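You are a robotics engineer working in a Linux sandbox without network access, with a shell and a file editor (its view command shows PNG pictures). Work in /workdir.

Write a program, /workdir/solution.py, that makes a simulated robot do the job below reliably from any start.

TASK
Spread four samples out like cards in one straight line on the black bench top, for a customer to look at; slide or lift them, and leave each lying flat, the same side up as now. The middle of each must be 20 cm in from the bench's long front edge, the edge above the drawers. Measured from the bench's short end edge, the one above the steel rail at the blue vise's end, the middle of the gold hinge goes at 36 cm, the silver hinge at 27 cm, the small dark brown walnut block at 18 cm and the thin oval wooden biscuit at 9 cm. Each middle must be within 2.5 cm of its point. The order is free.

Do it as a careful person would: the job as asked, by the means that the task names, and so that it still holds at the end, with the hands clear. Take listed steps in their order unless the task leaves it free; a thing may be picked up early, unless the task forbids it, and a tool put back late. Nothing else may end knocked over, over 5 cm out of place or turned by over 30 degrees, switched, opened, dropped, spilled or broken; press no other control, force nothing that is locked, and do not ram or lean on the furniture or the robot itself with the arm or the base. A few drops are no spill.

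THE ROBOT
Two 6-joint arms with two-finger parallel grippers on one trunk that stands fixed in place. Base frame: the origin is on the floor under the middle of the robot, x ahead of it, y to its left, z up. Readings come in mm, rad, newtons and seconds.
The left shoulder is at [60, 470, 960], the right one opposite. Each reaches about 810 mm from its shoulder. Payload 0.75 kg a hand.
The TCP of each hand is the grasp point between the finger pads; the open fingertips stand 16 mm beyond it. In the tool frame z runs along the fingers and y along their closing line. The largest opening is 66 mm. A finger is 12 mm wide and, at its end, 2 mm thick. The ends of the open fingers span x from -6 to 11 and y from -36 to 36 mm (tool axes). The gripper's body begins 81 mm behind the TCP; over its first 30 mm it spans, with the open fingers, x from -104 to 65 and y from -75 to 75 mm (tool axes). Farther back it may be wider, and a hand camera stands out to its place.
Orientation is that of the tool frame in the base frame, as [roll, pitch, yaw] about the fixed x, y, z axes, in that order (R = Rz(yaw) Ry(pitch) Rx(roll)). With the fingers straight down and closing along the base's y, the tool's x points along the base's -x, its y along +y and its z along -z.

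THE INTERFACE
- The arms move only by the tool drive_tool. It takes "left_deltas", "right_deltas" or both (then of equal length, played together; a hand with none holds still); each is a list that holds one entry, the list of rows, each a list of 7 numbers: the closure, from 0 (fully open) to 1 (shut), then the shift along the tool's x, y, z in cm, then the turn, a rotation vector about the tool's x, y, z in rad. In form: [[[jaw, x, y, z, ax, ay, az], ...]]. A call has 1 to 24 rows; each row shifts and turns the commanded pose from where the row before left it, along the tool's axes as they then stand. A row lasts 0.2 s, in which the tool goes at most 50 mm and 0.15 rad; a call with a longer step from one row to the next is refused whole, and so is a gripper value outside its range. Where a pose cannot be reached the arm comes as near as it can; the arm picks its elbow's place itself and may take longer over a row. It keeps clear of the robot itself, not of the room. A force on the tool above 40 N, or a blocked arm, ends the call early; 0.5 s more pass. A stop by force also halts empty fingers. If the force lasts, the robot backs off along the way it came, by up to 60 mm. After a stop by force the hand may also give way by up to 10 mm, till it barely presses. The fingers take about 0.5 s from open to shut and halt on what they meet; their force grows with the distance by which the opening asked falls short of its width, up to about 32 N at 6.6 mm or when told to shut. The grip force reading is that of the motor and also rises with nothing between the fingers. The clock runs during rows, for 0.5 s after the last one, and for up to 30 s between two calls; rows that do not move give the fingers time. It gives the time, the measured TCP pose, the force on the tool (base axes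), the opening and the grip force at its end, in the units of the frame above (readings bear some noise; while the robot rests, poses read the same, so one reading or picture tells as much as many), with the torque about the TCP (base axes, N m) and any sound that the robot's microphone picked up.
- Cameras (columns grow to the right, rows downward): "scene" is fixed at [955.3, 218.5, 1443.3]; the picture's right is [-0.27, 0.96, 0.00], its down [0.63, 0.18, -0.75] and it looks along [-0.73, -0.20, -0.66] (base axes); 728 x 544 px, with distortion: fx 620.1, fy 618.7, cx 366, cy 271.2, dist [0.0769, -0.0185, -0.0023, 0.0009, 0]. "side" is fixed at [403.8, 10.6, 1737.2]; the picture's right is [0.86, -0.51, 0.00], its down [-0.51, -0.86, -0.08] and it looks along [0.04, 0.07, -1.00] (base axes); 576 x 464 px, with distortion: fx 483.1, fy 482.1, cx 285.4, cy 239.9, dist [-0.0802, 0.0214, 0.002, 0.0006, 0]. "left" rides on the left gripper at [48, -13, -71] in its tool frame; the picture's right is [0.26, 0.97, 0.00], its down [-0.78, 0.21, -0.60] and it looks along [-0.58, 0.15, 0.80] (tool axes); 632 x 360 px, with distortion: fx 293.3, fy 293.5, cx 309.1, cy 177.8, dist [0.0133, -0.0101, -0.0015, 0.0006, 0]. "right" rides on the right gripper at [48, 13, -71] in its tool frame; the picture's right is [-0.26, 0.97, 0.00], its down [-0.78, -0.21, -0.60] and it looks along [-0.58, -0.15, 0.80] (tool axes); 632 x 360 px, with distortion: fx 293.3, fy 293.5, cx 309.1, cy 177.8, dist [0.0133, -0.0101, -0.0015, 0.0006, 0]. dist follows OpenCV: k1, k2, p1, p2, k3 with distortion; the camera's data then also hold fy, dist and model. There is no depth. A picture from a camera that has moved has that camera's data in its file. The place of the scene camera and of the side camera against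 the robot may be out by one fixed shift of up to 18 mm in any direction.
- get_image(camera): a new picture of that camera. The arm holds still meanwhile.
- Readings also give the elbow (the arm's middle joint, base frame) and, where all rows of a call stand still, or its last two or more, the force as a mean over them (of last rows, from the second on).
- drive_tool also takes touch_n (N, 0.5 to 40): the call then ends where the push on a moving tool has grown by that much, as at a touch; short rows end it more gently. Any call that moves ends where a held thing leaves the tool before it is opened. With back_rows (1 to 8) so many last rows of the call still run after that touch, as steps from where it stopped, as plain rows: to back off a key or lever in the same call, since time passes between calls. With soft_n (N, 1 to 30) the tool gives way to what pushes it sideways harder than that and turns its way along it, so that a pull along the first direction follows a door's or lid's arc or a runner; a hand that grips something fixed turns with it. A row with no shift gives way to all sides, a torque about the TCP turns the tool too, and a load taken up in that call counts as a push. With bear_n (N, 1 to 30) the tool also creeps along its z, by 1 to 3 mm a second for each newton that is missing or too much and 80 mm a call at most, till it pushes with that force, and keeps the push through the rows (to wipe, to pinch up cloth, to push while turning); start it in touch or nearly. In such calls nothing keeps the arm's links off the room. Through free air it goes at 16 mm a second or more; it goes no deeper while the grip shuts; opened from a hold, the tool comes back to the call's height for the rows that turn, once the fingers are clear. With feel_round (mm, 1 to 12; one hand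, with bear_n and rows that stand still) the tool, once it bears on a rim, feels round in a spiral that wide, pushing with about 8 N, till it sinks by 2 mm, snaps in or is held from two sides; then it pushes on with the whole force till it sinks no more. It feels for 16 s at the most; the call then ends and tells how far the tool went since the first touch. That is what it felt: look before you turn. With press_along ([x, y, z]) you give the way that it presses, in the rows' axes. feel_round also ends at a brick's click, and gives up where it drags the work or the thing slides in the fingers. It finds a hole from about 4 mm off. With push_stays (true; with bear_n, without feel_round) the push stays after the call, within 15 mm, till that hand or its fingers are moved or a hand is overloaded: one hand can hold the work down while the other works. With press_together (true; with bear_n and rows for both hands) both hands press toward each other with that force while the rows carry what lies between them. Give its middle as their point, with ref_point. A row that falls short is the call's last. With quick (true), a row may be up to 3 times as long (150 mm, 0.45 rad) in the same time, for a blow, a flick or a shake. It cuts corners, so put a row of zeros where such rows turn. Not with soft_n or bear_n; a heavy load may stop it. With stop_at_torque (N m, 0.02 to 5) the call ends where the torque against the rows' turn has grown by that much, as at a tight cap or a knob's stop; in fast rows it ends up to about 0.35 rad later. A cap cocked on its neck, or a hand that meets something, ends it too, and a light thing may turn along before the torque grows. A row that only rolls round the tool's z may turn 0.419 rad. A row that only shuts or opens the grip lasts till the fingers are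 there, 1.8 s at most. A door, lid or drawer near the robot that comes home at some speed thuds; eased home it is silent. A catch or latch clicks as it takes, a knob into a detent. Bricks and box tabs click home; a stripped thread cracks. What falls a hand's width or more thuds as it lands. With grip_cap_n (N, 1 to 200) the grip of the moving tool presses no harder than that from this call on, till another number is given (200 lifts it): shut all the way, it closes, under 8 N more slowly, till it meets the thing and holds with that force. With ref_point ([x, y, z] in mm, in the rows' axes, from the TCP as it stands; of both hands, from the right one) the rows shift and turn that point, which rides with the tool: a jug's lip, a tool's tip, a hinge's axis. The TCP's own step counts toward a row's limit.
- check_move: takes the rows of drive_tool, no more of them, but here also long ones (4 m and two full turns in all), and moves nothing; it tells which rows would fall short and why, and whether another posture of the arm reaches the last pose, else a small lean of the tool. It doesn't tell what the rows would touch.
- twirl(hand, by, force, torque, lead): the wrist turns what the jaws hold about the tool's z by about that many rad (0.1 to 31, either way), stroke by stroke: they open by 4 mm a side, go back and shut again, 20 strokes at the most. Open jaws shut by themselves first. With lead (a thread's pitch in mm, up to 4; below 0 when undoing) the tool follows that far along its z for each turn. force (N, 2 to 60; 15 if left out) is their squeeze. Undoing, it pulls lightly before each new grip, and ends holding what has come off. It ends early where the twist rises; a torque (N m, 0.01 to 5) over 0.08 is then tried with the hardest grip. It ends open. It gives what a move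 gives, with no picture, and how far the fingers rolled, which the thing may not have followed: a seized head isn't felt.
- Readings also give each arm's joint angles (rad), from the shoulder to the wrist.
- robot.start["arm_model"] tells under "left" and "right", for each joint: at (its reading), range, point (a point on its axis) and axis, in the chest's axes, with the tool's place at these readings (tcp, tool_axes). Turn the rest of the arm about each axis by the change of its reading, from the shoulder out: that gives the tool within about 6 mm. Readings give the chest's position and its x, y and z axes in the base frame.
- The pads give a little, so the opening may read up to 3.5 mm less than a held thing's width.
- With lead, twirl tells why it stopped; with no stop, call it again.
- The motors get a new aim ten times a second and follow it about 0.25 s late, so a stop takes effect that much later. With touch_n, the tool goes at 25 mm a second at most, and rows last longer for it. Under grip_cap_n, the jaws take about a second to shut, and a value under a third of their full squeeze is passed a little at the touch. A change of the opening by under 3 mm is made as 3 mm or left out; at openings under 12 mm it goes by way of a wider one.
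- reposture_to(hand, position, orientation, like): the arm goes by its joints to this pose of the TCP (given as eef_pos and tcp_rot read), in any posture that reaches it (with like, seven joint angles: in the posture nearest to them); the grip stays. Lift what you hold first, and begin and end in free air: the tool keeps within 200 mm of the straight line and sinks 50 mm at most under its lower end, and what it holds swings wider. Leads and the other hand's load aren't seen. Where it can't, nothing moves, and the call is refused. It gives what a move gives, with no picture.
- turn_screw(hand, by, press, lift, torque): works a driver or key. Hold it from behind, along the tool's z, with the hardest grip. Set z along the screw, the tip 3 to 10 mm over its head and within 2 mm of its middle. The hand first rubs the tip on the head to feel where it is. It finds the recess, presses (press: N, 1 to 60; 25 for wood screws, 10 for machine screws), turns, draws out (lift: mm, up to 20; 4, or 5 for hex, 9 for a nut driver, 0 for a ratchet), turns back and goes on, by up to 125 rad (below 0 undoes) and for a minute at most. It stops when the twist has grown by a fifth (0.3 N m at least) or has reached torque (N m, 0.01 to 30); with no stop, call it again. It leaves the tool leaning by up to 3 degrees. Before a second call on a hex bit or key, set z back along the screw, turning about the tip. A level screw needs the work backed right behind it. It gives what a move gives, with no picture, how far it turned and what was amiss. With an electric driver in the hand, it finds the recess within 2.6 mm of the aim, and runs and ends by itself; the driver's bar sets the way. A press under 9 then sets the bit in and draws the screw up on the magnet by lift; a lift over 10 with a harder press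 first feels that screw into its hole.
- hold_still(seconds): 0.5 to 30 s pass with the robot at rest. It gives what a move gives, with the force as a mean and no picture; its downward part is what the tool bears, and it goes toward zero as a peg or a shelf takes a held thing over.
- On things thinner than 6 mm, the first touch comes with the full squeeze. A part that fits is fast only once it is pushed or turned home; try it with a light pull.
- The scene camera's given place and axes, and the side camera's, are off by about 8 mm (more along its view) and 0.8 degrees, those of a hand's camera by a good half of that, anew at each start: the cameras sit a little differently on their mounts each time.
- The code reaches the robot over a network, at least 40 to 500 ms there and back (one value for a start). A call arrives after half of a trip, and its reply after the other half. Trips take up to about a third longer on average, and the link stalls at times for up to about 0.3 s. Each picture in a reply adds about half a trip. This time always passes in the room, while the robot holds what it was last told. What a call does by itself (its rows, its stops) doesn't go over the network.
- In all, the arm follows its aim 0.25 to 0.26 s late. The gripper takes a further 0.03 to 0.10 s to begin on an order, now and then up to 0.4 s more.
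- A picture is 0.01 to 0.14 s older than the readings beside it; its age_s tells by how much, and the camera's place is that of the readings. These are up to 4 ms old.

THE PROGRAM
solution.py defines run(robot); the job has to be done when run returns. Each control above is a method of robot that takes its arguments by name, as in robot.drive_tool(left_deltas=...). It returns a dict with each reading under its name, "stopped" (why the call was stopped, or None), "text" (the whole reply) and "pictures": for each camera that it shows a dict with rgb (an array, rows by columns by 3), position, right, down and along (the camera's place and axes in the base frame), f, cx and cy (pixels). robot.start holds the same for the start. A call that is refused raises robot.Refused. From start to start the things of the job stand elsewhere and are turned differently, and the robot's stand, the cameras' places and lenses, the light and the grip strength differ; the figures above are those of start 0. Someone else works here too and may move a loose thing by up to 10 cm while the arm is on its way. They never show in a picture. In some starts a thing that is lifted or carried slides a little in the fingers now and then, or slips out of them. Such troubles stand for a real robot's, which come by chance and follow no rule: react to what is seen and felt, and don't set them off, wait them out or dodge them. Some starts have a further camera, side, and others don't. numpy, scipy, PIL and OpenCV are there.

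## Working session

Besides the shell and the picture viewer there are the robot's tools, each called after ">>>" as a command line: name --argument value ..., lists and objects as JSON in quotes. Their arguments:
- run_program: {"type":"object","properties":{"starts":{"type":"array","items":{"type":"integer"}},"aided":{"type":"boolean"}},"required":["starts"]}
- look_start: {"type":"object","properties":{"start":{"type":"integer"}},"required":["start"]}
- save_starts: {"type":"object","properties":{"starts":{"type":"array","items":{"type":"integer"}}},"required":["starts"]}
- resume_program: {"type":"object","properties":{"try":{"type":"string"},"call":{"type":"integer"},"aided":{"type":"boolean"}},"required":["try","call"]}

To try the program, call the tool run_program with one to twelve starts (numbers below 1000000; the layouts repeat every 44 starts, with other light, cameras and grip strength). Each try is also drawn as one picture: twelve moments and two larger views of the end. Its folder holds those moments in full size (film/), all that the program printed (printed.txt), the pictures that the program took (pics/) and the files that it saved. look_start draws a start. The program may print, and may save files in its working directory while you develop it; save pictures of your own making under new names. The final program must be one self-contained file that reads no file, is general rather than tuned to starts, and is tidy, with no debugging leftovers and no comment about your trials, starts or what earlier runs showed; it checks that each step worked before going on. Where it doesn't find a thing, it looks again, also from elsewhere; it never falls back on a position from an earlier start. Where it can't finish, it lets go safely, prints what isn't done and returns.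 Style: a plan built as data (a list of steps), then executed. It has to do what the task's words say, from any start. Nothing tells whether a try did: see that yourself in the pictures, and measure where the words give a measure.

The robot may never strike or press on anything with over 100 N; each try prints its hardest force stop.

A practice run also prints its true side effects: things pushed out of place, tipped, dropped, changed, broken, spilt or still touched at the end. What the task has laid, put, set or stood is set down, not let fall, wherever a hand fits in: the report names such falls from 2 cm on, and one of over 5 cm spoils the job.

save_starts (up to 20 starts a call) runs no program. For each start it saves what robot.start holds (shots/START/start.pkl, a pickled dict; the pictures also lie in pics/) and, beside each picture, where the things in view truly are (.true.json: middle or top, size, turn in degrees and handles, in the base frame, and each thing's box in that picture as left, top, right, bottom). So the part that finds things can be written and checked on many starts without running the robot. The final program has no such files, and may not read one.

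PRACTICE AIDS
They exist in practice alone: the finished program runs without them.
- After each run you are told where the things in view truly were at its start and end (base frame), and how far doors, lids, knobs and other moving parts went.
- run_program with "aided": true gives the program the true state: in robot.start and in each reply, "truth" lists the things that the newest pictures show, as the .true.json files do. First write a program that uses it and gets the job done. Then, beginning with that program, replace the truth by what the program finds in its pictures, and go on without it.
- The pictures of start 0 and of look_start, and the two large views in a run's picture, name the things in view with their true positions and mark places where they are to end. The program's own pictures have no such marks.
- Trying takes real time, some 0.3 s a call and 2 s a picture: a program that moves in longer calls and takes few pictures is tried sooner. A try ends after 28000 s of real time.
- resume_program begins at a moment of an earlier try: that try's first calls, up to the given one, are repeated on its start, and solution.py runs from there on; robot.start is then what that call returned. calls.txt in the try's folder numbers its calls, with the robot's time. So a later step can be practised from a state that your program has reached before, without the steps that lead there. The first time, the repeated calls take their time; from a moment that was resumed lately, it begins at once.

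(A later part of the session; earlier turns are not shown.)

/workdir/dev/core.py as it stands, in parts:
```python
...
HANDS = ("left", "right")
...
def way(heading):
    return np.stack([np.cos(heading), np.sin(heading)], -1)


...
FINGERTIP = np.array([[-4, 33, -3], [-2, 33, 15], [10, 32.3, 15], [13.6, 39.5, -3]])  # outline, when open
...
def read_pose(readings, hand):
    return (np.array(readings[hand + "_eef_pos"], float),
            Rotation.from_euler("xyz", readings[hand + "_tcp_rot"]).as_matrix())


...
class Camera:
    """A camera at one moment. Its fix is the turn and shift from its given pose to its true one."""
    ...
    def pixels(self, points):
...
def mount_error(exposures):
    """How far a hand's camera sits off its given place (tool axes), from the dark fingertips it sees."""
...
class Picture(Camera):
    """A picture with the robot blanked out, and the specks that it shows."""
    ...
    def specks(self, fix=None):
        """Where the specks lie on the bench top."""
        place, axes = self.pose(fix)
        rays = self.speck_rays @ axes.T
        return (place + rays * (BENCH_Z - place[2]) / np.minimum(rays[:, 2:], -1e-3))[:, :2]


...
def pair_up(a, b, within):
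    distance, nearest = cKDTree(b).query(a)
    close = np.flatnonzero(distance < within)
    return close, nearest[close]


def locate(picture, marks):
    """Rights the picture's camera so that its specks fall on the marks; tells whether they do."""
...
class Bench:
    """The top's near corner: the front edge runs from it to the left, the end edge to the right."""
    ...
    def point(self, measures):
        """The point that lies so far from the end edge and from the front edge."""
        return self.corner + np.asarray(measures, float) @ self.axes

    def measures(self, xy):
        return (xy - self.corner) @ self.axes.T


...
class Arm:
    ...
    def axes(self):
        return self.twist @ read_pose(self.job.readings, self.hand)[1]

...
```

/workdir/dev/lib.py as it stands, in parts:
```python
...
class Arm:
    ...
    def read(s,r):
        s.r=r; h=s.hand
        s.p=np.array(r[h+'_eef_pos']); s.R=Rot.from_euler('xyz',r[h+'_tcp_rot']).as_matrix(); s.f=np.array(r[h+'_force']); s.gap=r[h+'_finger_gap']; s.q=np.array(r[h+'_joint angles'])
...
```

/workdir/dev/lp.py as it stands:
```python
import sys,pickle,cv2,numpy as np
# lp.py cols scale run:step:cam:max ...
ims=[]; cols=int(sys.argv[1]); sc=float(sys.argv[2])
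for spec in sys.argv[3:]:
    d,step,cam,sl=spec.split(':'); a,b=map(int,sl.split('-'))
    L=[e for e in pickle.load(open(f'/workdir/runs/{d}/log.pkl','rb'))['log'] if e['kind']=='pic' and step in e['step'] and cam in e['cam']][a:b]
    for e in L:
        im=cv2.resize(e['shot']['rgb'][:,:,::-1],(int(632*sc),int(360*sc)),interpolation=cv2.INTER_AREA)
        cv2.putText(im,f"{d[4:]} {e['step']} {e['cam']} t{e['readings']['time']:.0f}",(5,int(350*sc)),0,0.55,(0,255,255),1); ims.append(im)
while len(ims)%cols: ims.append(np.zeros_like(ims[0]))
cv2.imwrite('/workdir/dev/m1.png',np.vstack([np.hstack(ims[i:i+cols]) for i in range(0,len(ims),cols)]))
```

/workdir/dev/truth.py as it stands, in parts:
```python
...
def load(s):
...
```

```bash
cd /workdir && for s in 19 35; do sed -n '/^view/,$p' runs/010_start$s/trace.txt | head -10 | cut -c1-150; done; grep -B12 -A3 'SETBACK' runs/010_start6/trace.txt | cut -c1-160 | head -70
```

```text
view silver hinge left hd -39 ln 36 turn 0 path [[270.0, 200.0]]
  #15 t28 l d(0,127,-98) tip(237.9,-47.7,99.5) hd -38.9 ln 36.6 lvl 0.6 F 6 gap 66.0 gf 0.0
confirm silver hinge
 SEEN[leriscsi] g(370,92,45)e(1,0) s(246,62,135)e(-1,-1)
touch_down silver hinge
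  #20 t32 l d(-6,77,-52) tip(233.6,25.7,37.0) hd -38.3 ln 37.5 lvl -0.2 F 12 gap 0.0 gf 18.8 | T(193.0,85.2,3,19)
  #21 t34 l d(-4,36,-17) tip(229.8,62.3,18.8) hd -38.7 ln 37.8 lvl -0.1 F 13 gap 0.0 gf 19.1 | T(193.0,85.2,3,19)
  #22 t35 l d(-0,-3,-17) tip(228.8,63.3,4.3) hd -38.6 ln 37.0 lvl -0.0 F 9 gap 0.0 gf 18.8 | T(193.0,85.2,3,19)
  #23 t37 l d(0,0,0) B tip(229.2,65.5,4.2) hd -38.6 ln 37.6 lvl 0.1 F 11 gap 0.0 gf 18.8 | T(193.7,87.3,3,19)
drag silver hinge
view gold hinge left hd -33 ln 39 turn 0 path [[360.0, 200.0]]
  #15 t27 l d(28,194,-66) tip(313.1,-19.4,99.0) hd -37.8 ln 41.4 lvl 1.3 F 5 gap 65.9 gf 0.0
confirm gold hinge
 SEEN[leriscsi] g(334,99,45)e(-3,-2) s(220,73,135)e(-3,-2) b(46,66,135)e(-2,-2) w(108,182,45)e(-4,-5)
touch_down gold hinge
  #20 t31 l d(37,66,-52) tip(320.8,50.0,36.2) hd -33.2 ln 41.5 lvl 0.5 F 14 gap 0.0 gf 21.3 | T(331.3,160.6,4,-50)
  #21 t32 l d(13,32,-16) tip(331.4,83.0,20.6) hd -33.4 ln 41.1 lvl -0.1 F 16 gap 0.0 gf 20.6 | T(329.2,176.9,3,-50)
  #22 t34 l d(-0,-3,-18) tip(333.5,81.6,4.9) hd -33.2 ln 39.6 lvl 0.1 F 6 gap 0.0 gf 21.5 | T(329.2,176.9,3,-50)
  #23 t36 l d(0,0,0) B tip(333.8,83.1,1.0) hd -33.3 ln 39.9 lvl 0.1 F 12 gap 0.0 gf 21.4 | T(329.2,176.9,3,-50)
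  #24 t39 l d(0,0,0) B tip(333.9,83.2,1.0) hd -33.3 ln 39.9 lvl 0.1 F 12 gap 0.0 gf 21.5 | T(329.2,176.9,3,-50)
  #40 t58 l d(-0,-2,-17) tip(229.0,96.0,3.8) hd -43.6 ln 42.4 lvl 0.1 F 17 gap 0.0 gf 17.4 | T(245.9,99.1,3,45)
  #41 t60 l d(0,0,0) B tip(228.9,99.6,3.5) hd -43.6 ln 43.4 lvl 0.1 F 13 gap 0.0 gf 16.8 | T(246.6,102.6,3,45)
drag silver hinge
  #42 t61 l d(9,3,0) B tip(232.2,102.0,3.7) hd -43.9 ln 43.6 lvl 0.0 F 16 gap 0.0 gf 17.1 | T(250.2,104.8,3,45)
  #43 t64 l d(15,95,0) B tip(250.7,198.7,3.4) hd -43.5 ln 44.1 lvl 0.1 F 24 gap 0.0 gf 17.6 | T(267.8,200.5,3,46)
withdraw silver hinge
  #44 t65 l d(0,2,45) tip(250.5,198.5,3.7) hd -43.6 ln 43.8 lvl -0.2 F 26 gap 0.0 gf 17.0 | T(267.8,200.5,3,46)
  #45 t66 l d(0,2,44) tip(251.1,202.5,42.7) hd -43.6 ln 46.9 lvl 0.2 F 9 gap 0.0 gf 17.4 | T(267.8,200.5,3,46)
  #46 t67 l d(0,0,10) tip(251.1,203.6,52.5) hd -43.6 ln 47.5 lvl 0.2 F 8 gap 0.0 gf 17.9 | T(267.8,200.5,3,46)
  #47 t68 l d(15,-128,46) tip(265.5,79.1,110.3) hd -43.2 ln 44.0 lvl -0.3 F 18 gap 66.0 gf 0.1 | T(267.8,200.5,3,46)
check silver hinge
 SEEN[leriscsi] g(362,200,45)e(0,-1) s(267,199,135)e(-1,-2) b(18,46,135)e(-1,1) w(99,87,45)e(-0,-3)
SETBACK check the walnut block does not lie as expected (74 mm off)
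view walnut block right hd 45 ln 36 turn -22 path [[180.0, 200.0]]
  #52 t74 l d(37,-200,197) tip(291.2,-192.7,240.1) hd -47.5 ln 8.0 lvl -0.4 F 8 gap 66.0 gf 0.1
  #53 t76 r d(142,-20,-105) tip(-4.2,89.0,99.8) hd 44.4 ln 36.8 lvl -1.2 F 7 gap 66.0 gf 0.0
--
  #95 t132 r d(0,0,0) tip(17.0,44.7,1.4) hd -36.9 ln 30.2 lvl 0.1 F 16 gap 21.8 gf 16.4 | T(16.9,47.5,2,-36)
carry biscuit
  #96 t133 r d(1,-1,10) tip(17.1,44.7,1.5) hd -36.9 ln 30.2 lvl 0.1 F 3 gap 21.8 gf 16.5 | T(16.9,47.5,2,-36)
  #97 t134 r d(1,-1,10) tip(17.3,44.6,1.6) hd -37.0 ln 30.1 lvl 0.2 F 17 gap 21.8 gf 16.8 | T(16.9,47.5,2,-36)
  #98 t135 r d(1,-1,10) tip(18.9,43.5,7.5) hd -37.0 ln 29.8 lvl 1.1 F 16 gap 21.8 gf 16.9 | T(18.3,46.1,8,-36)
  #99 t136 r d(11,21,-6) tip(28.6,63.6,7.3) hd -36.4 ln 29.4 lvl 0.6 F 12 gap 21.8 gf 17.1 | T(28.2,65.9,8,-35)
  #100 t137 r d(12,22,5) tip(40.4,86.2,8.2) hd -34.9 ln 29.7 lvl 0.6 F 18 gap 21.8 gf 16.4 | T(40.2,89.2,8,-34)
  #101 t138 r d(11,22,4) tip(50.6,107.2,11.1) hd -33.7 ln 29.8 lvl 1.1 F 20 gap 21.8 gf 16.5 | T(49.4,109.7,11,-32)
  #102 t140 r d(10,22,1) tip(60.0,130.4,13.0) hd -32.7 ln 29.9 lvl 1.4 F 18 gap 21.8 gf 16.7 | T(59.3,132.3,13,-31)
  #103 t141 r d(11,21,-0) tip(68.2,152.5,15.8) hd -31.9 ln 29.8 lvl 1.2 F 9 gap 21.8 gf 16.4 | T(67.1,154.3,15,-31)
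  #104 t142 r d(13,21,-3) tip(83.6,172.5,25.5) hd -30.7 ln 29.9 lvl 2.7 F 20 gap 21.8 gf 16.7 | T(82.6,174.1,25,-29)
  #105 t143 r d(8,23,-13) tip(91.9,194.9,12.8) hd -29.2 ln 30.1 lvl 1.4 F 20 gap 15.0 gf 0.1 | T(91.8,196.0,3,-29)
SETBACK carry the fingers do not hold the biscuit
  #106 t144 r d(0,0,0) B tip(92.7,195.3,12.9) hd -29.0 ln 30.0 lvl 1.3 F 1 gap 0.3 gf 0.1 | T(91.8,196.0,2,-29) STOP stopped in row 1 (right hand): the held thi
  #107 t145 r d(2,-0,35) tip(95.4,195.3,34.6) hd -29.2 ln 30.8 lvl 3.7 F 17 gap 0.3 gf 0.0 | T(91.8,196.0,2,-29)
  #108 t146 r d(1,-0,13) tip(96.1,194.7,46.5) hd -29.4 ln 31.0 lvl 4.9 F 14 gap 0.3 gf 0.0 | T(91.8,196.0,2,-29)
```

```bash
cd /workdir && cat > dev/moved.py <<'E'
import pickle,sys,numpy as np
U=np.array([1,1])/2**.5; V=np.array([1,-1])/2**.5
for d in sys.argv[1:]:
    L=pickle.load(open(d+'/log.pkl','rb')); C=L['C']; prev=None; n=0; act=None
    uv=lambda p:np.round([(p[:2]-C)@U,(p[:2]-C)@V]).astype(int).tolist()
    for e in L['log']:
        if e['kind']=='seen': continue
        n+=1; T=e['T']
        if prev and e['kind']=='drive':
            for k in T:
                if k in prev and np.linalg.norm(T[k][:2]-prev[k][:2])>2.5 and np.linalg.norm(e['tips'][:2]-T[k][:2])>32:
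                    print(d[5:],n,e['step'],k,uv(prev[k]),'->',uv(T[k]),'yaw',prev[k][3],T[k][3],'tips',uv(e['tips']),round(e['tips'][2]-860))
        prev=T
E
python dev/moved.py runs/009_* runs/010_*
```

```text
009_start1 152 carry biscuit [93, 196] -> [99, 184] yaw -50.0 -63.0 tips [93, 217] 4
010_start19 20 touch_down silver hinge [247, 63] -> [193, 85] yaw 45.0 19.0 tips [230, 24] 37
010_start19 24 drag silver hinge [194, 87] -> [217, 224] yaw 19.0 18.0 tips [249, 201] 4
010_start34 106 set_down biscuit [104, 196] -> [95, 150] yaw -44.0 -25.0 tips [97, 209] 2
010_start35 20 touch_down gold hinge [337, 101] -> [331, 161] yaw -45.0 -50.0 tips [324, 46] 36
010_start35 21 touch_down gold hinge [331, 161] -> [329, 177] yaw -50.0 -50.0 tips [335, 79] 21
010_start35 25 drag gold hinge [329, 177] -> [327, 208] yaw -50.0 -75.0 tips [361, 179] 2
010_start35 198 drag gold hinge [334, 200] -> [344, 199] yaw -72.0 -70.0 tips [248, 196] 4
010_start35 199 withdraw gold hinge [344, 199] -> [348, 199] yaw -70.0 -69.0 tips [252, 195] 5
010_start6 38 touch_down walnut block [172, 74] -> [115, 86] yaw -45.0 -45.0 tips [235, 55] 51
010_start6 39 touch_down walnut block [115, 86] -> [99, 90] yaw -45.0 -45.0 tips [231, 97] 19
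010_start9 39 touch_down silver hinge [248, 70] -> [340, 94] yaw 45.0 31.0 tips [227, 67] 21
```

```bash
cd /workdir && grep -B8 -A2 STOP runs/010_start34/trace.txt | cut -c1-160; cat > dev/ds.py <<'E'
"""glances(run dir) -> list of dict(step, pictures, bench, T) rebuilt from the wrapper's log"""
import sys,pickle,re,glob,numpy as np
sys.path.insert(0,'/workdir/dev')
import core
U=np.array([1,1])/2**.5; V=np.array([1,-1])/2**.5
def glances(d,limit=None):
    L=pickle.load(open(d+'/log.pkl','rb')); C=L['C']
    fin=[l for l in open(d+'/trace.txt') if l.startswith('FINAL')][0]
    m=[np.array(x.split(),float) for x in re.findall(r'\[([-\d. ]+)\]',fin.split('mounts')[1])]
    mounts=dict(left=m[0],right=m[1],scene=np.zeros(3),side=np.zeros(3))
    pics=[]; out=[]; last=None; n=0
    for e in L['log']:
        if e['kind']=='pic': pics.append(e)
        elif e['kind']=='seen':
            b=core.Bench.__new__(core.Bench); b.corner,b.heading,b.marks=e['bench']; b.axes=core.way(np.array([b.heading,b.heading-np.pi/2]))
            step=pics[-1]['step']; key=(step,tuple(np.round(np.concatenate([v[:2] for v in pics[-1]['T'].values()])/4)))
            if key!=last and (step,key) not in [(o['step'],o['key']) for o in out]:
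                P=[]
                for p in pics:
                    fx=[f for c,f in e['fixes'] if c==p['cam']]
                    if not fx: continue
                    best=None
                    for f in fx:
                        q=core.Picture((p['cam'],p['shot'],p['readings']),mounts[p['cam']],f)
                        k=len(core.pair_up(q.specks(),b.marks,1.5)[0])
                        if best is None or k>best[0]: best=(k,q)
                    if best[0]>=12: P.append(best[1])
                T={}
                for k,v in pics[-1]['T'].items():
                    T[k]=np.r_[b.point([(v[:2]-C)@U,(v[:2]-C)@V]),np.radians(v[3]+(0 if k=='biscuit' else 90))]
                out.append(dict(run=d.split('/')[-1],n=n,step=step,key=key,pictures=P,bench=b,T=T))
            last=key; pics=[]; n+=1
            if limit and len(out)>=limit: break
    return out
if __name__=='__main__':
    import os
    os.makedirs('/workdir/dev/ds',exist_ok=True)
    for d in sys.argv[1:]:
        G=glances(d.rstrip('/'))
        for g in G:
            for p in g['pictures']: p.hidden=np.isnan(p.rgb[...,0]); p.rgb=np.nan_to_num(p.rgb).astype(np.uint8)
        pickle.dump(G,open('/workdir/dev/ds/'+d.split('/')[-1]+'.pkl','wb')); print(d,len(G),flush=True)
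def load(f):
    G=pickle.load(open(f,'rb'))
    for g in G:
        for p in g['pictures']: p.rgb=np.where(p.hidden[...,None],np.nan,p.rgb).astype(np.float32)
        yield g
        for p in g['pictures']: p.rgb=None
E
time (python dev/ds.py runs/009_* runs/010_start{6,9} & python dev/ds.py runs/010_start{14,19,23,29,34,35}; wait); df -h /workdir | tail -1
```

```text
  #99 t136 l d(14,26,-3) tip(41.7,86.6,15.8) hd -45.2 ln 37.2 lvl -0.5 F 14 gap 17.0 gf 15.3 | T(54.1,79.1,15,-44)
  #100 t137 l d(9,23,-1) tip(53.1,110.2,16.0) hd -44.8 ln 36.9 lvl -0.2 F 16 gap 17.0 gf 15.5 | T(66.1,102.4,15,-43)
  #101 t138 l d(8,22,-1) tip(58.7,130.6,13.5) hd -44.9 ln 37.0 lvl -0.1 F 16 gap 17.0 gf 15.5 | T(72.4,122.9,12,-44)
  #102 t140 l d(12,25,2) tip(69.2,157.1,14.6) hd -45.1 ln 37.3 lvl -0.1 F 17 gap 17.0 gf 15.8 | T(82.3,149.8,14,-44)
  #103 t141 l d(11,22,1) tip(80.4,179.3,15.9) hd -45.0 ln 37.1 lvl -0.1 F 20 gap 17.0 gf 15.8 | T(94.4,171.7,15,-44)
  #104 t142 l d(9,23,-1) tip(89.6,202.9,14.9) hd -44.9 ln 37.1 lvl -0.1 F 21 gap 17.0 gf 15.1 | T(103.6,195.1,14,-44)
set_down biscuit
  #105 t143 l d(0,-1,-11) tip(89.5,203.4,4.6) hd -45.1 ln 35.7 lvl -0.3 F 21 gap 16.7 gf 15.1 | T(103.6,196.5,4,-44)
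  #106 t145 l d(0,0,0) B tip(91.0,207.4,1.5) hd -44.9 ln 36.7 lvl -0.1 F 9 gap 0.0 gf 14.1 | T(95.1,149.8,2,-25) STOP stopped in row 7 (left hand): the held thi
SETBACK set_down the left arm stopped: stopped in row 7 (left hand): the held thing left the tool; the commanded pose is now the measured one
  #107 t147 l d(-0,2,47) tip(91.7,211.1,29.2) hd -44.6 ln 39.1 lvl 0.2 F 16 gap 0.0 gf 14.1 | T(95.1,149.8,2,-25)
runs/009_start0 12
runs/010_start14 11
runs/010_start19 9
runs/009_start1 16
runs/009_start2 12
runs/010_start23 13
runs/009_start4 10
runs/010_start29 10
runs/010_start6 10
runs/010_start34 12
runs/010_start9 15
runs/010_start35 17
/dev/vda        252G  4.9G   77G   7% /
real	0m34.549s
user	1m2.409s
sys	0m4.623s
```

```bash
cd /workdir && sed -n '/^view biscuit/,/#99/p' runs/010_start34/trace.txt | head -22 | cut -c1-160; sed -n '/^view biscuit/,/#96/p' runs/010_start6/trace.txt | head -42 | cut -c1-160
```

```text
view biscuit left hd 315 ln 36 turn 0 path [[90.0, 200.0]]
  #82 t113 r d(-170,-50,221) tip(-220.6,156.2,251.8) hd 47.0 ln 7.0 lvl 3.8 F 8 gap 66.0 gf 0.1
  #83 t115 l d(-159,112,-123) tip(25.2,-68.4,96.3) hd -42.4 ln 36.0 lvl 3.9 F 6 gap 65.6 gf 0.1
confirm biscuit
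 SEEN[leriscsi] g(362,201,45)e(0,0) s(272,198,135)e(-0,-2) b(21,33,135)e(-0,-1) w(181,201,45)e(-1,-0)
touch_down biscuit
  #88 t120 l d(2,82,-52) tip(18.4,-6.3,38.4) hd -45.5 ln 38.5 lvl 0.6 F 11 gap 41.5 gf 0.0 | T(21.5,33.8,2,-45)
  #89 t121 l d(2,40,-18) tip(20.6,34.9,19.7) hd -44.7 ln 38.3 lvl -0.7 F 12 gap 41.5 gf 0.1 | T(21.5,33.8,2,-45)
  #90 t123 l d(1,-3,-20) tip(20.6,33.7,4.2) hd -44.9 ln 36.5 lvl -0.7 F 12 gap 41.5 gf 0.0 | T(21.5,33.8,2,-45)
  #91 t124 l d(0,-1,-4) tip(20.6,33.9,4.2) hd -45.0 ln 36.4 lvl -0.8 F 21 gap 41.5 gf 0.2 | T(21.5,33.8,2,-45)
  #92 t125 l d(0,-1,-4) tip(20.6,34.7,4.2) hd -44.8 ln 36.5 lvl -0.7 F 22 gap 41.5 gf 0.0 | T(21.5,33.8,2,-45)
  #93 t127 l d(0,0,0) B tip(20.5,34.6,4.2) hd -45.0 ln 36.0 lvl -0.5 F 18 gap 41.8 gf 0.4 | T(21.5,33.8,2,-45)
grip biscuit
  #94 t130 l d(0,0,0) tip(23.7,36.9,3.5) hd -44.6 ln 36.3 lvl -0.6 F 11 gap 17.0 gf 15.5 | T(34.3,28.2,2,-43)
carry biscuit
  #95 t131 l d(-0,1,10) tip(23.4,36.7,3.3) hd -45.1 ln 36.2 lvl -0.7 F 3 gap 17.0 gf 15.8 | T(34.3,28.2,2,-44)
  #96 t132 l d(-0,1,10) tip(22.4,35.7,3.5) hd -44.8 ln 36.1 lvl -0.9 F 11 gap 17.0 gf 15.4 | T(33.6,27.5,2,-43)
  #97 t133 l d(-0,1,10) tip(22.1,37.5,11.7) hd -44.5 ln 37.1 lvl -0.9 F 14 gap 17.0 gf 15.2 | T(32.8,29.6,10,-43)
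  #98 t135 l d(9,24,-8) tip(27.8,59.7,18.0) hd -45.5 ln 37.5 lvl -0.2 F 12 gap 17.0 gf 15.6 | T(39.2,51.5,17,-44)
  #99 t136 l d(14,26,-3) tip(41.7,86.6,15.8) hd -45.2 ln 37.2 lvl -0.5 F 14 gap 17.0 gf 15.3 | T(54.1,79.1,15,-44)
view biscuit left hd 335 ln 36 turn -15 path [[90.0, 200.0]]
  #114 t154 l d(-58,-54,-12) tip(60.2,46.9,91.3) hd -25.6 ln 33.4 lvl -0.3 F 16 gap 65.6 gf 0.1
view biscuit right hd 323 ln 30 turn 7 path [[90.0, 200.0]]
  #85 t117 r d(38,-203,-0) tip(5.6,-36.4,103.5) hd -36.3 ln 30.7 lvl -0.4 F 28 gap 66.0 gf 0.1
confirm biscuit
 SEEN[leriscsi] g(362,200,45)e(0,-1) s(267,199,135)e(-1,-2) b(18,46,135)e(-1,1) w(181,200,25)e(-2,0)
touch_down biscuit
  #90 t122 r d(10,52,-63) tip(16.4,15.5,30.9) hd -37.1 ln 29.7 lvl 0.5 F 24 gap 42.2 gf 0.1 | T(19.0,45.4,2,-45)
  #91 t123 r d(5,26,-11) tip(20.6,39.9,21.1) hd -36.8 ln 29.2 lvl 2.3 F 22 gap 42.2 gf 0.1 | T(19.0,45.4,2,-45)
  #92 t124 r d(-3,2,-21) tip(20.3,41.9,19.3) hd -36.9 ln 29.3 lvl 2.4 F 4 gap 42.2 gf 0.1 | T(19.0,45.4,2,-45)
  #93 t126 r d(-3,2,-19) tip(16.9,44.4,1.4) hd -37.1 ln 30.0 lvl 0.2 F 17 gap 41.8 gf 0.1 | T(19.0,45.4,2,-45)
  #94 t128 r d(0,0,0) B tip(17.1,44.4,1.4) hd -37.0 ln 30.0 lvl 0.3 F 12 gap 41.5 gf 0.0 | T(19.0,45.4,2,-45)
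grip biscuit
  #95 t132 r d(0,0,0) tip(17.0,44.7,1.4) hd -36.9 ln 30.2 lvl 0.1 F 16 gap 21.8 gf 16.4 | T(16.9,47.5,2,-36)
carry biscuit
  #96 t133 r d(1,-1,10) tip(17.1,44.7,1.5) hd -36.9 ln 30.2 lvl 0.1 F 3 gap 21.8 gf 16.5 | T(16.9,47.5,2,-36)
```

```bash
cd /workdir && cat > dev/t5.py <<'E'
import sys,pickle,glob; sys.path.insert(0,'/workdir/dev')
from core import *
rows=[];A=[]
for f in sys.argv[1:]:
    log=pickle.load(open(f+'/log.pkl','rb'))['log']; row=[]
    for cam in ('left','right'):
        X=[(cam,e['shot'],e['readings']) for e in log if e.get('cam')==cam][:3]
        m=mount_error(X); A.append(m); tcp,R=read_pose(X[0][2],cam); c=Camera(X[0][1],R@m)
        im=np.max([x[1]['rgb'] for x in X],0)[:,:,::-1]; im=(255*(im/255.)**.6).astype(np.uint8)
        for sg in (1,-1):
            px=c.pixels(FINGERTIP*[1,sg,1]@R.T+tcp); q=px[1:3].mean(0).astype(int)
            crop=cv2.resize(cv2.getRectSubPix(im,(100,100),(float(q[0]),float(q[1]+10))),None,fx=1.5,fy=1.5,interpolation=cv2.INTER_CUBIC)
            cv2.polylines(crop,[((px-q+[50,40])*1.5).astype(np.int32)],False,(0,255,0)); row.append(crop)
    r=np.hstack(row); cv2.putText(r,f.split('start')[1],(2,14),0,0.5,(0,255,255)); rows.append(r)
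print(np.array(A).reshape(-1,6),np.mean(A,0),np.std(A,0))
while len(rows)%4: rows.append(rows[0]*0)
cv2.imwrite('/workdir/dev/m1.png',np.hstack([np.vstack(rows[i:i+4]) for i in range(0,len(rows),4)]))
E
python dev/t5.py runs/009_* runs/010_*
```

```text
[[  0.5  -5.5   2.5   0.5   3.    2.5]
 [ -0.5   1.5   5.   -1.5  -4.  -11. ]
 [  0.   -0.5   2.   -2.5  -1.   13. ]
 [ -2.5   0.5   3.   -3.   -2.5   5. ]
 [ -1.    2.    2.5   1.5  -7.   -2.5]
 [ -6.5  -1.    5.    1.5  -6.   -0.5]
 [  1.   -0.5  -6.   -9.   -2.5   6. ]
 [ -0.5  -2.5  -3.    4.5  -2.   -6. ]
 [  7.5   0.  -11.   -3.   -3.    5. ]
 [  2.    5.    1.   -4.    4.    8. ]
 [ -6.5   1.5  -0.5   4.5  -5.    2.5]
 [ -0.5   0.5  -3.    6.   -1.    1.5]] [-0.47916667 -1.08333333  0.875     ] [3.83644575 3.04366373 5.51749113]
```

View /workdir/dev/m1.png

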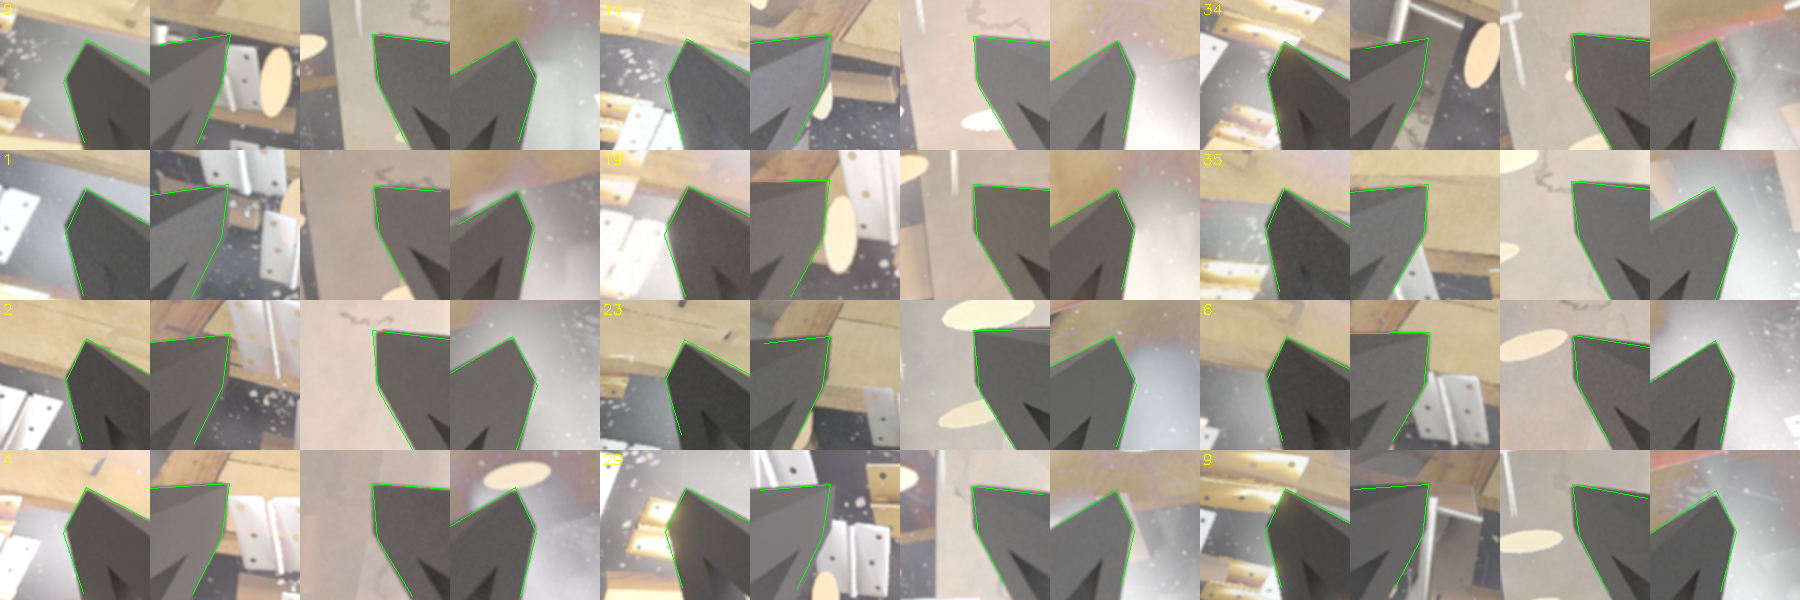

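```bash
cd /workdir && cat > dev/pinch.py <<'E'
import sys,re,numpy as np
for d in sys.argv[1:]:
    L=open(d+'/trace.txt').read().split('\n')
    for i,l in enumerate(L):
        if l.startswith('grip'):
            def P(x):
                t=np.array(re.search(r'tip\(([^)]*)\)',x)[1].split(','),float); T=np.array(re.search(r'T\(([^)]*)\)',x)[1].split(','),float)
                h=np.radians(45-float(re.search(r'hd (\S+)',x)[1])); a=np.array([np.cos(h),np.sin(h)]); c=np.array([a[1],-a[0]])
                return (T-t)[:2]@a,(T-t)[:2]@c,t,T
            a0,c0,t0,T0=P(L[i-1]); a,c,t,T=P(L[i+1])
            print(d[5:],l[5:11],L[i+1].split()[2],f"at({T0[0]:.0f},{T0[1]:.0f}) before along {a0:.1f} side {c0:.1f} | after along {a:.1f} side {c:.1f} z {t[2]:.1f}",re.search(r'ln \S+',L[i+1])[0],re.search(r'gap \S+',L[i+1])[0])
E
python dev/pinch.py runs/009_* runs/010_*
```

```text
Traceback (most recent call last):
  File "/workdir/dev/pinch.py", line 10, in <module>
    a0,c0,t0,T0=P(L[i-1]); a,c,t,T=P(L[i+1])
                ~^^^^^^^^
  File "/workdir/dev/pinch.py", line 9, in P
    return (T-t)[:2]@a,(T-t)[:2]@c,t,T
            ~^~
ValueError: operands could not be broadcast together with shapes (4,) (3,) 
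```

```bash
cd /workdir && sed -i 's/(T-t)\[:2\]/(T[:2]-t[:2])/g' dev/pinch.py && python dev/pinch.py runs/009_* runs/010_*
```

```text
009_start0 biscui l at(61,35) before along -3.8 side 1.4 | after along -5.2 side 4.9 z 0.2 ln 36.8 gap 21.2
009_start0 walnut l at(171,63) before along -2.7 side 1.6 | after along -3.6 side 4.7 z 1.7 ln 35.9 gap 29.2
009_start0 walnut l at(190,208) before along -9.4 side 4.8 | after along -10.4 side 4.7 z 1.1 ln 37.1 gap 29.2
009_start1 walnut l at(180,29) before along -2.6 side 2.1 | after along -3.1 side 2.0 z 2.2 ln 35.9 gap 29.1
009_start1 biscui l at(114,32) before along -4.7 side -0.7 | after along -5.8 side 0.9 z 0.3 ln 36.6 gap 21.1
009_start1 biscui l at(90,208) before along -5.5 side 2.1 | after along -10.4 side 2.2 z 1.2 ln 40.7 gap 19.5
009_start1 biscui l at(99,184) before along -4.5 side 1.5 | after along -4.7 side 1.0 z 1.4 ln 40.0 gap 21.3
009_start2 biscui r at(10,130) before along 0.5 side -2.6 | after along -0.2 side 0.3 z 0.7 ln 29.9 gap 28.6
009_start2 walnut r at(115,48) before along -3.9 side -3.1 | after along -3.8 side -2.1 z 1.2 ln 37.0 gap 29.2
009_start2 biscui l at(13,129) before along -1.4 side 0.5 | after along -2.3 side 2.5 z -0.8 ln 43.3 gap 21.4
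009_start4 walnut r at(84,43) before along -3.5 side -4.9 | after along -4.8 side -3.7 z 0.0 ln 43.0 gap 29.2
009_start4 biscui l at(46,137) before along -1.6 side 1.7 | after along -2.7 side 1.3 z 1.8 ln 43.0 gap 21.4
010_start14 walnut r at(180,122) before along 3.0 side -1.9 | after along 2.5 side -0.6 z -0.4 ln 42.9 gap 29.2
010_start14 biscui l at(119,37) before along -0.9 side 1.3 | after along -2.2 side 7.6 z -0.7 ln 37.5 gap 21.5
010_start23 walnut r at(124,141) before along -0.9 side 0.1 | after along -1.4 side 1.5 z 0.7 ln 42.8 gap 29.2
010_start23 biscui r at(9,27) before along 1.2 side 2.2 | after along 2.2 side 2.2 z 0.7 ln 36.4 gap 21.4
010_start23 biscui r at(97,199) before along -4.3 side -0.6 | after along -4.8 side 1.7 z 0.9 ln 37.0 gap 21.4
010_start29 walnut r at(102,212) before along 1.6 side -5.4 | after along 1.5 side -5.2 z -0.3 ln 46.0 gap 29.2
010_start29 biscui l at(27,172) before along 4.2 side 1.1 | after along 3.8 side -0.9 z 2.3 ln 31.4 gap 21.4
010_start34 walnut r at(96,160) before along -4.6 side -0.6 | after along -5.5 side -3.3 z -0.9 ln 46.0 gap 29.2
010_start34 biscui l at(22,34) before along -0.8 side 1.0 | after along -8.6 side 10.7 z 3.5 ln 36.3 gap 17.0
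010_start34 biscui l at(95,150) before along -4.0 side 1.3 | after along -5.2 side -0.0 z 0.3 ln 37.1 gap 21.4
010_start35 walnut r at(112,186) before along 2.3 side -4.2 | after along 2.5 side -5.9 z -0.3 ln 24.9 gap 29.2
010_start35 walnut r at(131,94) before along 0.7 side -4.0 | after along 0.6 side -5.1 z -0.8 ln 37.0 gap 29.2
010_start35 biscui r at(47,68) before along 4.3 side 0.4 | after along 5.8 side 2.0 z 1.6 ln 30.5 gap 21.6
010_start6 walnut r at(99,90) before along -1.5 side -2.9 | after along -1.0 side -1.4 z 2.4 ln 37.0 gap 29.2
010_start6 biscui r at(19,45) before along 1.3 side 1.7 | after along 2.8 side -0.5 z 1.4 ln 30.2 gap 21.8
010_start9 biscui l at(45,86) before along -1.3 side -0.4 | after along -1.8 side 3.4 z 0.7 ln 37.6 gap 21.5
010_start9 walnut l at(139,80) before along 3.7 side -1.7 | after along 3.7 side -0.1 z 1.4 ln 36.4 gap 29.2
010_start9 walnut l at(182,207) before along -2.6 side 0.3 | after along -2.3 side 2.5 z 1.2 ln 37.5 gap 29.2
```

```bash
cd /workdir && python - <<'E'
import sys; sys.path.insert(0,'dev')
import ds,core,numpy as np
np.set_printoptions(precision=1,suppress=True,linewidth=150)
for g in ds.load('dev/ds/010_start34.pkl'):
    for p in g['pictures']:
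        if p.camera=='left':
            k=len(core.pair_up(p.specks(),g['bench'].marks,1.5)[0]); A=np.r_[g['bench'].axes.T,[[0,0]]]; A=np.c_[A,[0,0,1]]
            print(g['n'],g['step'],g['bench'].measures(p.given_place[:2]),round(p.given_place[2]-860),'rot',np.degrees(p.fix[:3]@A),'shift',p.fix[3:]@A,k,len(p.speck_rays))
E
python dev/lp.py 2 1.2 010_start34:confirm:left:3-5
```

```text
0 survey [  33.7 -127.8] 322 rot [-1.5 -1.6  9. ] shift [-6.6  1.4 -1.2] 161 200
0 survey [ 261.4 -135.5] 286 rot [-2.1 -3.5  9.2] shift [-3.7  0.7  1.2] 160 180
0 survey [ 180.3 -194.9] 311 rot [-2.3 -2.4  9.2] shift [-5.   1.8 -0.2] 126 156
1 confirm [283.5 -78.7] 146 rot [-4.9 -5.7  8.2] shift [-1.2  3.5  2.5] 78 113
2 check [270.2  11.2] 145 rot [-4.7 -6.3  7.8] shift [-2.2  3.5  3. ] 69 110
3 confirm [ 213.8 -132.3] 145 rot [-3.7 -5.8  8.7] shift [-2.6  2.2  2.1] 102 141
4 check [216.   16.2] 147 rot [-3.4 -6.3  8.3] shift [-3.   1.8  2.8] 72 102
5 confirm [ 181.1 -205.9] 323 rot [-2.3 -2.4  9. ] shift [-5.   0.2 -0.4] 112 177
6 check [ 180.3 -207.5] 327 rot [-2.3 -2.5  9. ] shift [-5.  -0.1 -0.6] 103 166
7 confirm [  13.6 -161. ] 146 rot [-1.1 -4.8  9. ] shift [-19.6  -9.4   3.6] 18 86
8 set_down [99.1 21.6] 147 rot [-1.6 -7.   8.2] shift [-4.2 -0.2  2.2] 86 93
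9 confirm [ 19.6 -37.5] 139 rot [-2.9 -6.7  7.6] shift [-5.7  1.  -0.2] 82 100
10 check [68.5  9. ] 152 rot [-2.2 -6.9  7.9] shift [-5.6 -0.1  1. ] 88 105
11 survey [  39.1 -130.7] 331 rot [-1.6 -1.6  8.9] shift [-6.9 -0.6 -1.6] 116 156
11 survey [ 253.7 -127.4] 284 rot [-3.2 -3.4  9. ] shift [-4.2 -0.6 -1. ] 130 200
11 survey [ 181.7 -196.2] 311 rot [-2.8 -2.2  9. ] shift [-5.3  0.2 -1.6] 94 158
```

View /workdir/dev/m1.png

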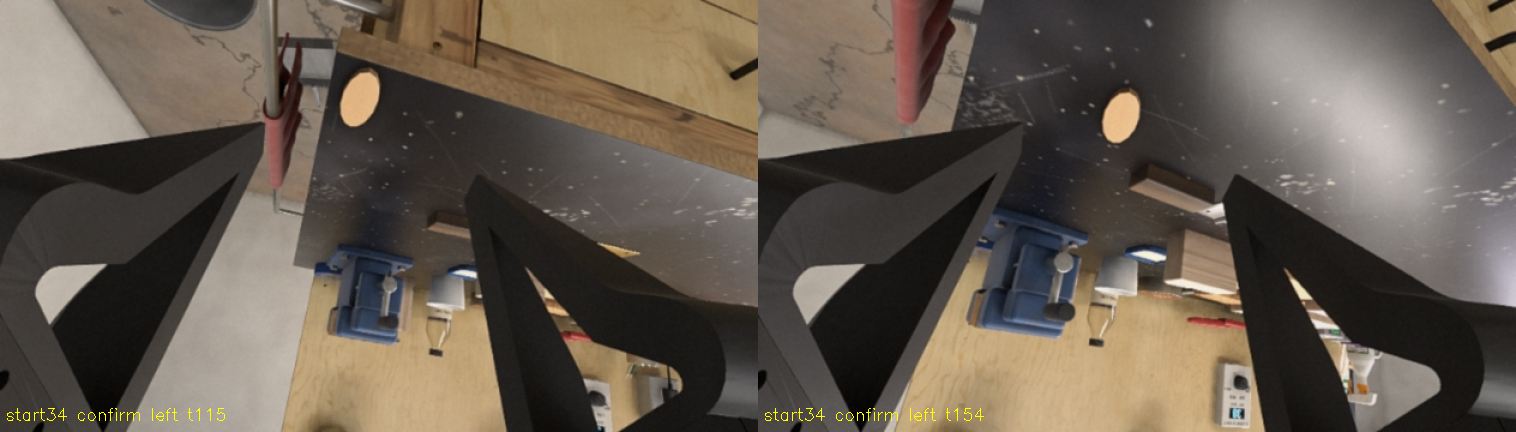

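```bash
cd /workdir && cat > dev/t6.py <<'E'
"""replays locate on all logged glances, with the fixes carried along as in the program"""
import sys,pickle,re,numpy as np,time
sys.path.insert(0,'/workdir/dev')
import core
def replay(d):
    L=pickle.load(open(d+'/log.pkl','rb'))
    fin=[l for l in open(d+'/trace.txt') if l.startswith('FINAL')][0]
    m=[np.array(x.split(),float) for x in re.findall(r'\[([-\d. ]+)\]',fin.split('mounts')[1])]
    mounts=dict(left=m[0],right=m[1],scene=np.zeros(3),side=np.zeros(3)); pics=[]; fixes=None; n=0; out=[]
    for e in L['log']:
        if e['kind']=='pic': pics.append(e)
        elif e['kind']=='seen':
            marks=e['bench'][2]
            if fixes is None: fixes={c:np.zeros(6) for c in mounts}; fixes.update(dict(e['fixes']))
            elif n<22:
                new={}
                for p in pics:
                    q=core.Picture((p['cam'],p['shot'],p['readings']),mounts[p['cam']],fixes[p['cam']])
                    ok=core.locate(q,marks); k=len(core.pair_up(q.specks(),marks,1.5)[0])
                    if ok: new[p['cam']]=q.fix
                    out.append((d[5:],n,p['step'],p['cam'],round(q.given_place[2]-860),ok,k,len(q.speck_rays),np.round(q.fix[3:],1)))
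                fixes.update(new)
            pics=[]; n+=1
    return out
if __name__=='__main__':
    from multiprocessing import Pool
    R=sum(Pool(2).map(replay,sys.argv[1:],1),[])
    for grp,f in (('hand low',lambda r:r[3] in core.HANDS and r[4]<200),('hand high',lambda r:r[3] in core.HANDS and r[4]>=200),('scene',lambda r:r[3]=='scene'),('side',lambda r:r[3]=='side')):
        A=[r for r in R if f(r)]; ok=[r for r in A if r[5]]
        print(grp,len(A),'failed',len(A)-len(ok),'share pct',np.round(np.percentile([r[6]/r[7] for r in ok],[0,2,10,50,90]),2),'count pct',np.percentile([r[6] for r in ok],[0,2,10,50,90]))
        for r in [r for r in A if not r[5]][:6]+sorted(ok,key=lambda r:r[6]/r[7])[:4]: print('   ',*r)
E
time OMP_NUM_THREADS=1 OPENBLAS_NUM_THREADS=1 python dev/t6.py runs/009_* runs/010_*
```

```text
hand low 136 failed 0 share pct [0.23 0.58 0.65 0.77 0.9 ] count pct [18.  38.1 45.5 71.  96. ]
    010_start34 7 confirm left 146 True 18 79 [-20.4  -7.2   3.6]
    010_start6 2 check left 147 True 41 81 [-3.  -1.3  1.9]
    010_start14 18 confirm left 139 True 68 121 [ 7.3  7.  -2.1]
    010_start14 10 check left 147 True 62 105 [ 3.   7.7 -1.8]
hand high 312 failed 0 share pct [0.42 0.5  0.57 0.7  0.8 ] count pct [ 40.    54.22  75.   107.   149.9 ]
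    010_start14 21 survey left 304 True 97 233 [0.8 1.2 1.3]
    010_start14 21 survey left 299 True 104 243 [0.4 1.  0.9]
    010_start14 20 survey left 305 True 108 246 [0.5 0.9 1. ]
    010_start14 16 confirm left 316 True 117 254 [0.7 0.8 1.2]
scene 164 failed 0 share pct [0.52 0.56 0.59 0.68 0.75] count pct [ 97.   119.26 151.   182.   225.  ]
    010_start19 11 confirm scene 760 True 149 285 [-1.9 -4.7  0.4]
    010_start19 19 confirm scene 760 True 149 273 [-1.7 -4.6  0.2]
    010_start19 21 confirm scene 760 True 149 272 [-1.6 -4.5  0.1]
    010_start23 9 survey scene 752 True 186 335 [-5.5 -7.7 -4.2]
side 164 failed 0 share pct [0.51 0.52 0.55 0.65 0.7 ] count pct [116.   153.78 180.   210.   242.7 ]
    010_start6 8 carry side 1004 True 116 228 [ 7.7 10.4 -1.9]
    010_start6 6 check side 1004 True 116 226 [ 8.1 10.7 -1.6]
    010_start29 8 check side 1202 True 180 350 [ 2.  -5.  -9.8]
    010_start35 19 check side 1050 True 181 350 [ -3.9 -16.6  -7.6]
real	0m35.804s
user	1m0.649s
sys	0m5.585s
```

```bash
cd /workdir && cat > dev/t7.py <<'E'
import sys; sys.path.insert(0,'dev')
import ds,core,numpy as np,cv2,glob,pickle,re,time
from core import *
np.set_printoptions(precision=1,suppress=True,linewidth=150)
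def work(d):
    L=pickle.load(open(d+'/log.pkl','rb'))
    fin=[l for l in open(d+'/trace.txt') if l.startswith('FINAL')][0]
    m=[np.array(x.split(),float) for x in re.findall(r'\[([-\d. ]+)\]',fin.split('mounts')[1])]
    mounts=dict(left=m[0],right=m[1]); pics=[]; first=None; out=[]; rng=np.random.default_rng(0)
    for e in L['log']:
        if e['kind']=='pic': pics.append(e)
        elif e['kind']=='seen':
            marks=e['bench'][2]
            if first is None: first=dict(e['fixes'])
            for p in pics:
                if p['cam'] in HANDS and p['shot']['position'][2]<1060 and len(out)<36:
                    ref=dict(e['fixes'])[p['cam']]
                    for k in range(3):
                        fix=first[p['cam']]+np.r_[rng.normal(0,0.02,3),0,0,0]*(k>0)
                        q=Picture((p['cam'],p['shot'],p['readings']),mounts[p['cam']],fix)
                        ok=locate(q,marks); n=len(pair_up(q.specks(),marks,1.5)[0])
                        out.append((d[5:],p['step'],k,ok,n,len(q.speck_rays),round(np.linalg.norm(q.fix[3:]-ref[3:]),1)))
            pics=[]
    return out
from multiprocessing import Pool
R=sum(Pool(2).map(work,sys.argv[1:],1),[])
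print(len(R),'failed',sum(not r[3] for r in R),'low',sum(r[3] and r[4]<0.4*r[5] for r in R),'off',sum(r[3] and r[6]>2 for r in R))
for r in [r for r in R if not r[3] or r[4]<0.4*r[5] or r[6]>2][:30]: print(*r)
E
export OMP_NUM_THREADS=1 OPENBLAS_NUM_THREADS=1; time python dev/t7.py runs/009_* runs/010_*
```

```text
372 failed 2 low 0 off 3
010_start29 confirm 2 False 1 53 3.0
010_start34 confirm 0 True 52 78 15.4
010_start34 confirm 1 True 47 72 15.4
010_start34 confirm 2 True 43 70 15.4
010_start34 confirm 0 False 2 91 1.1
real	0m16.604s
user	0m28.219s
sys	0m2.597s
```

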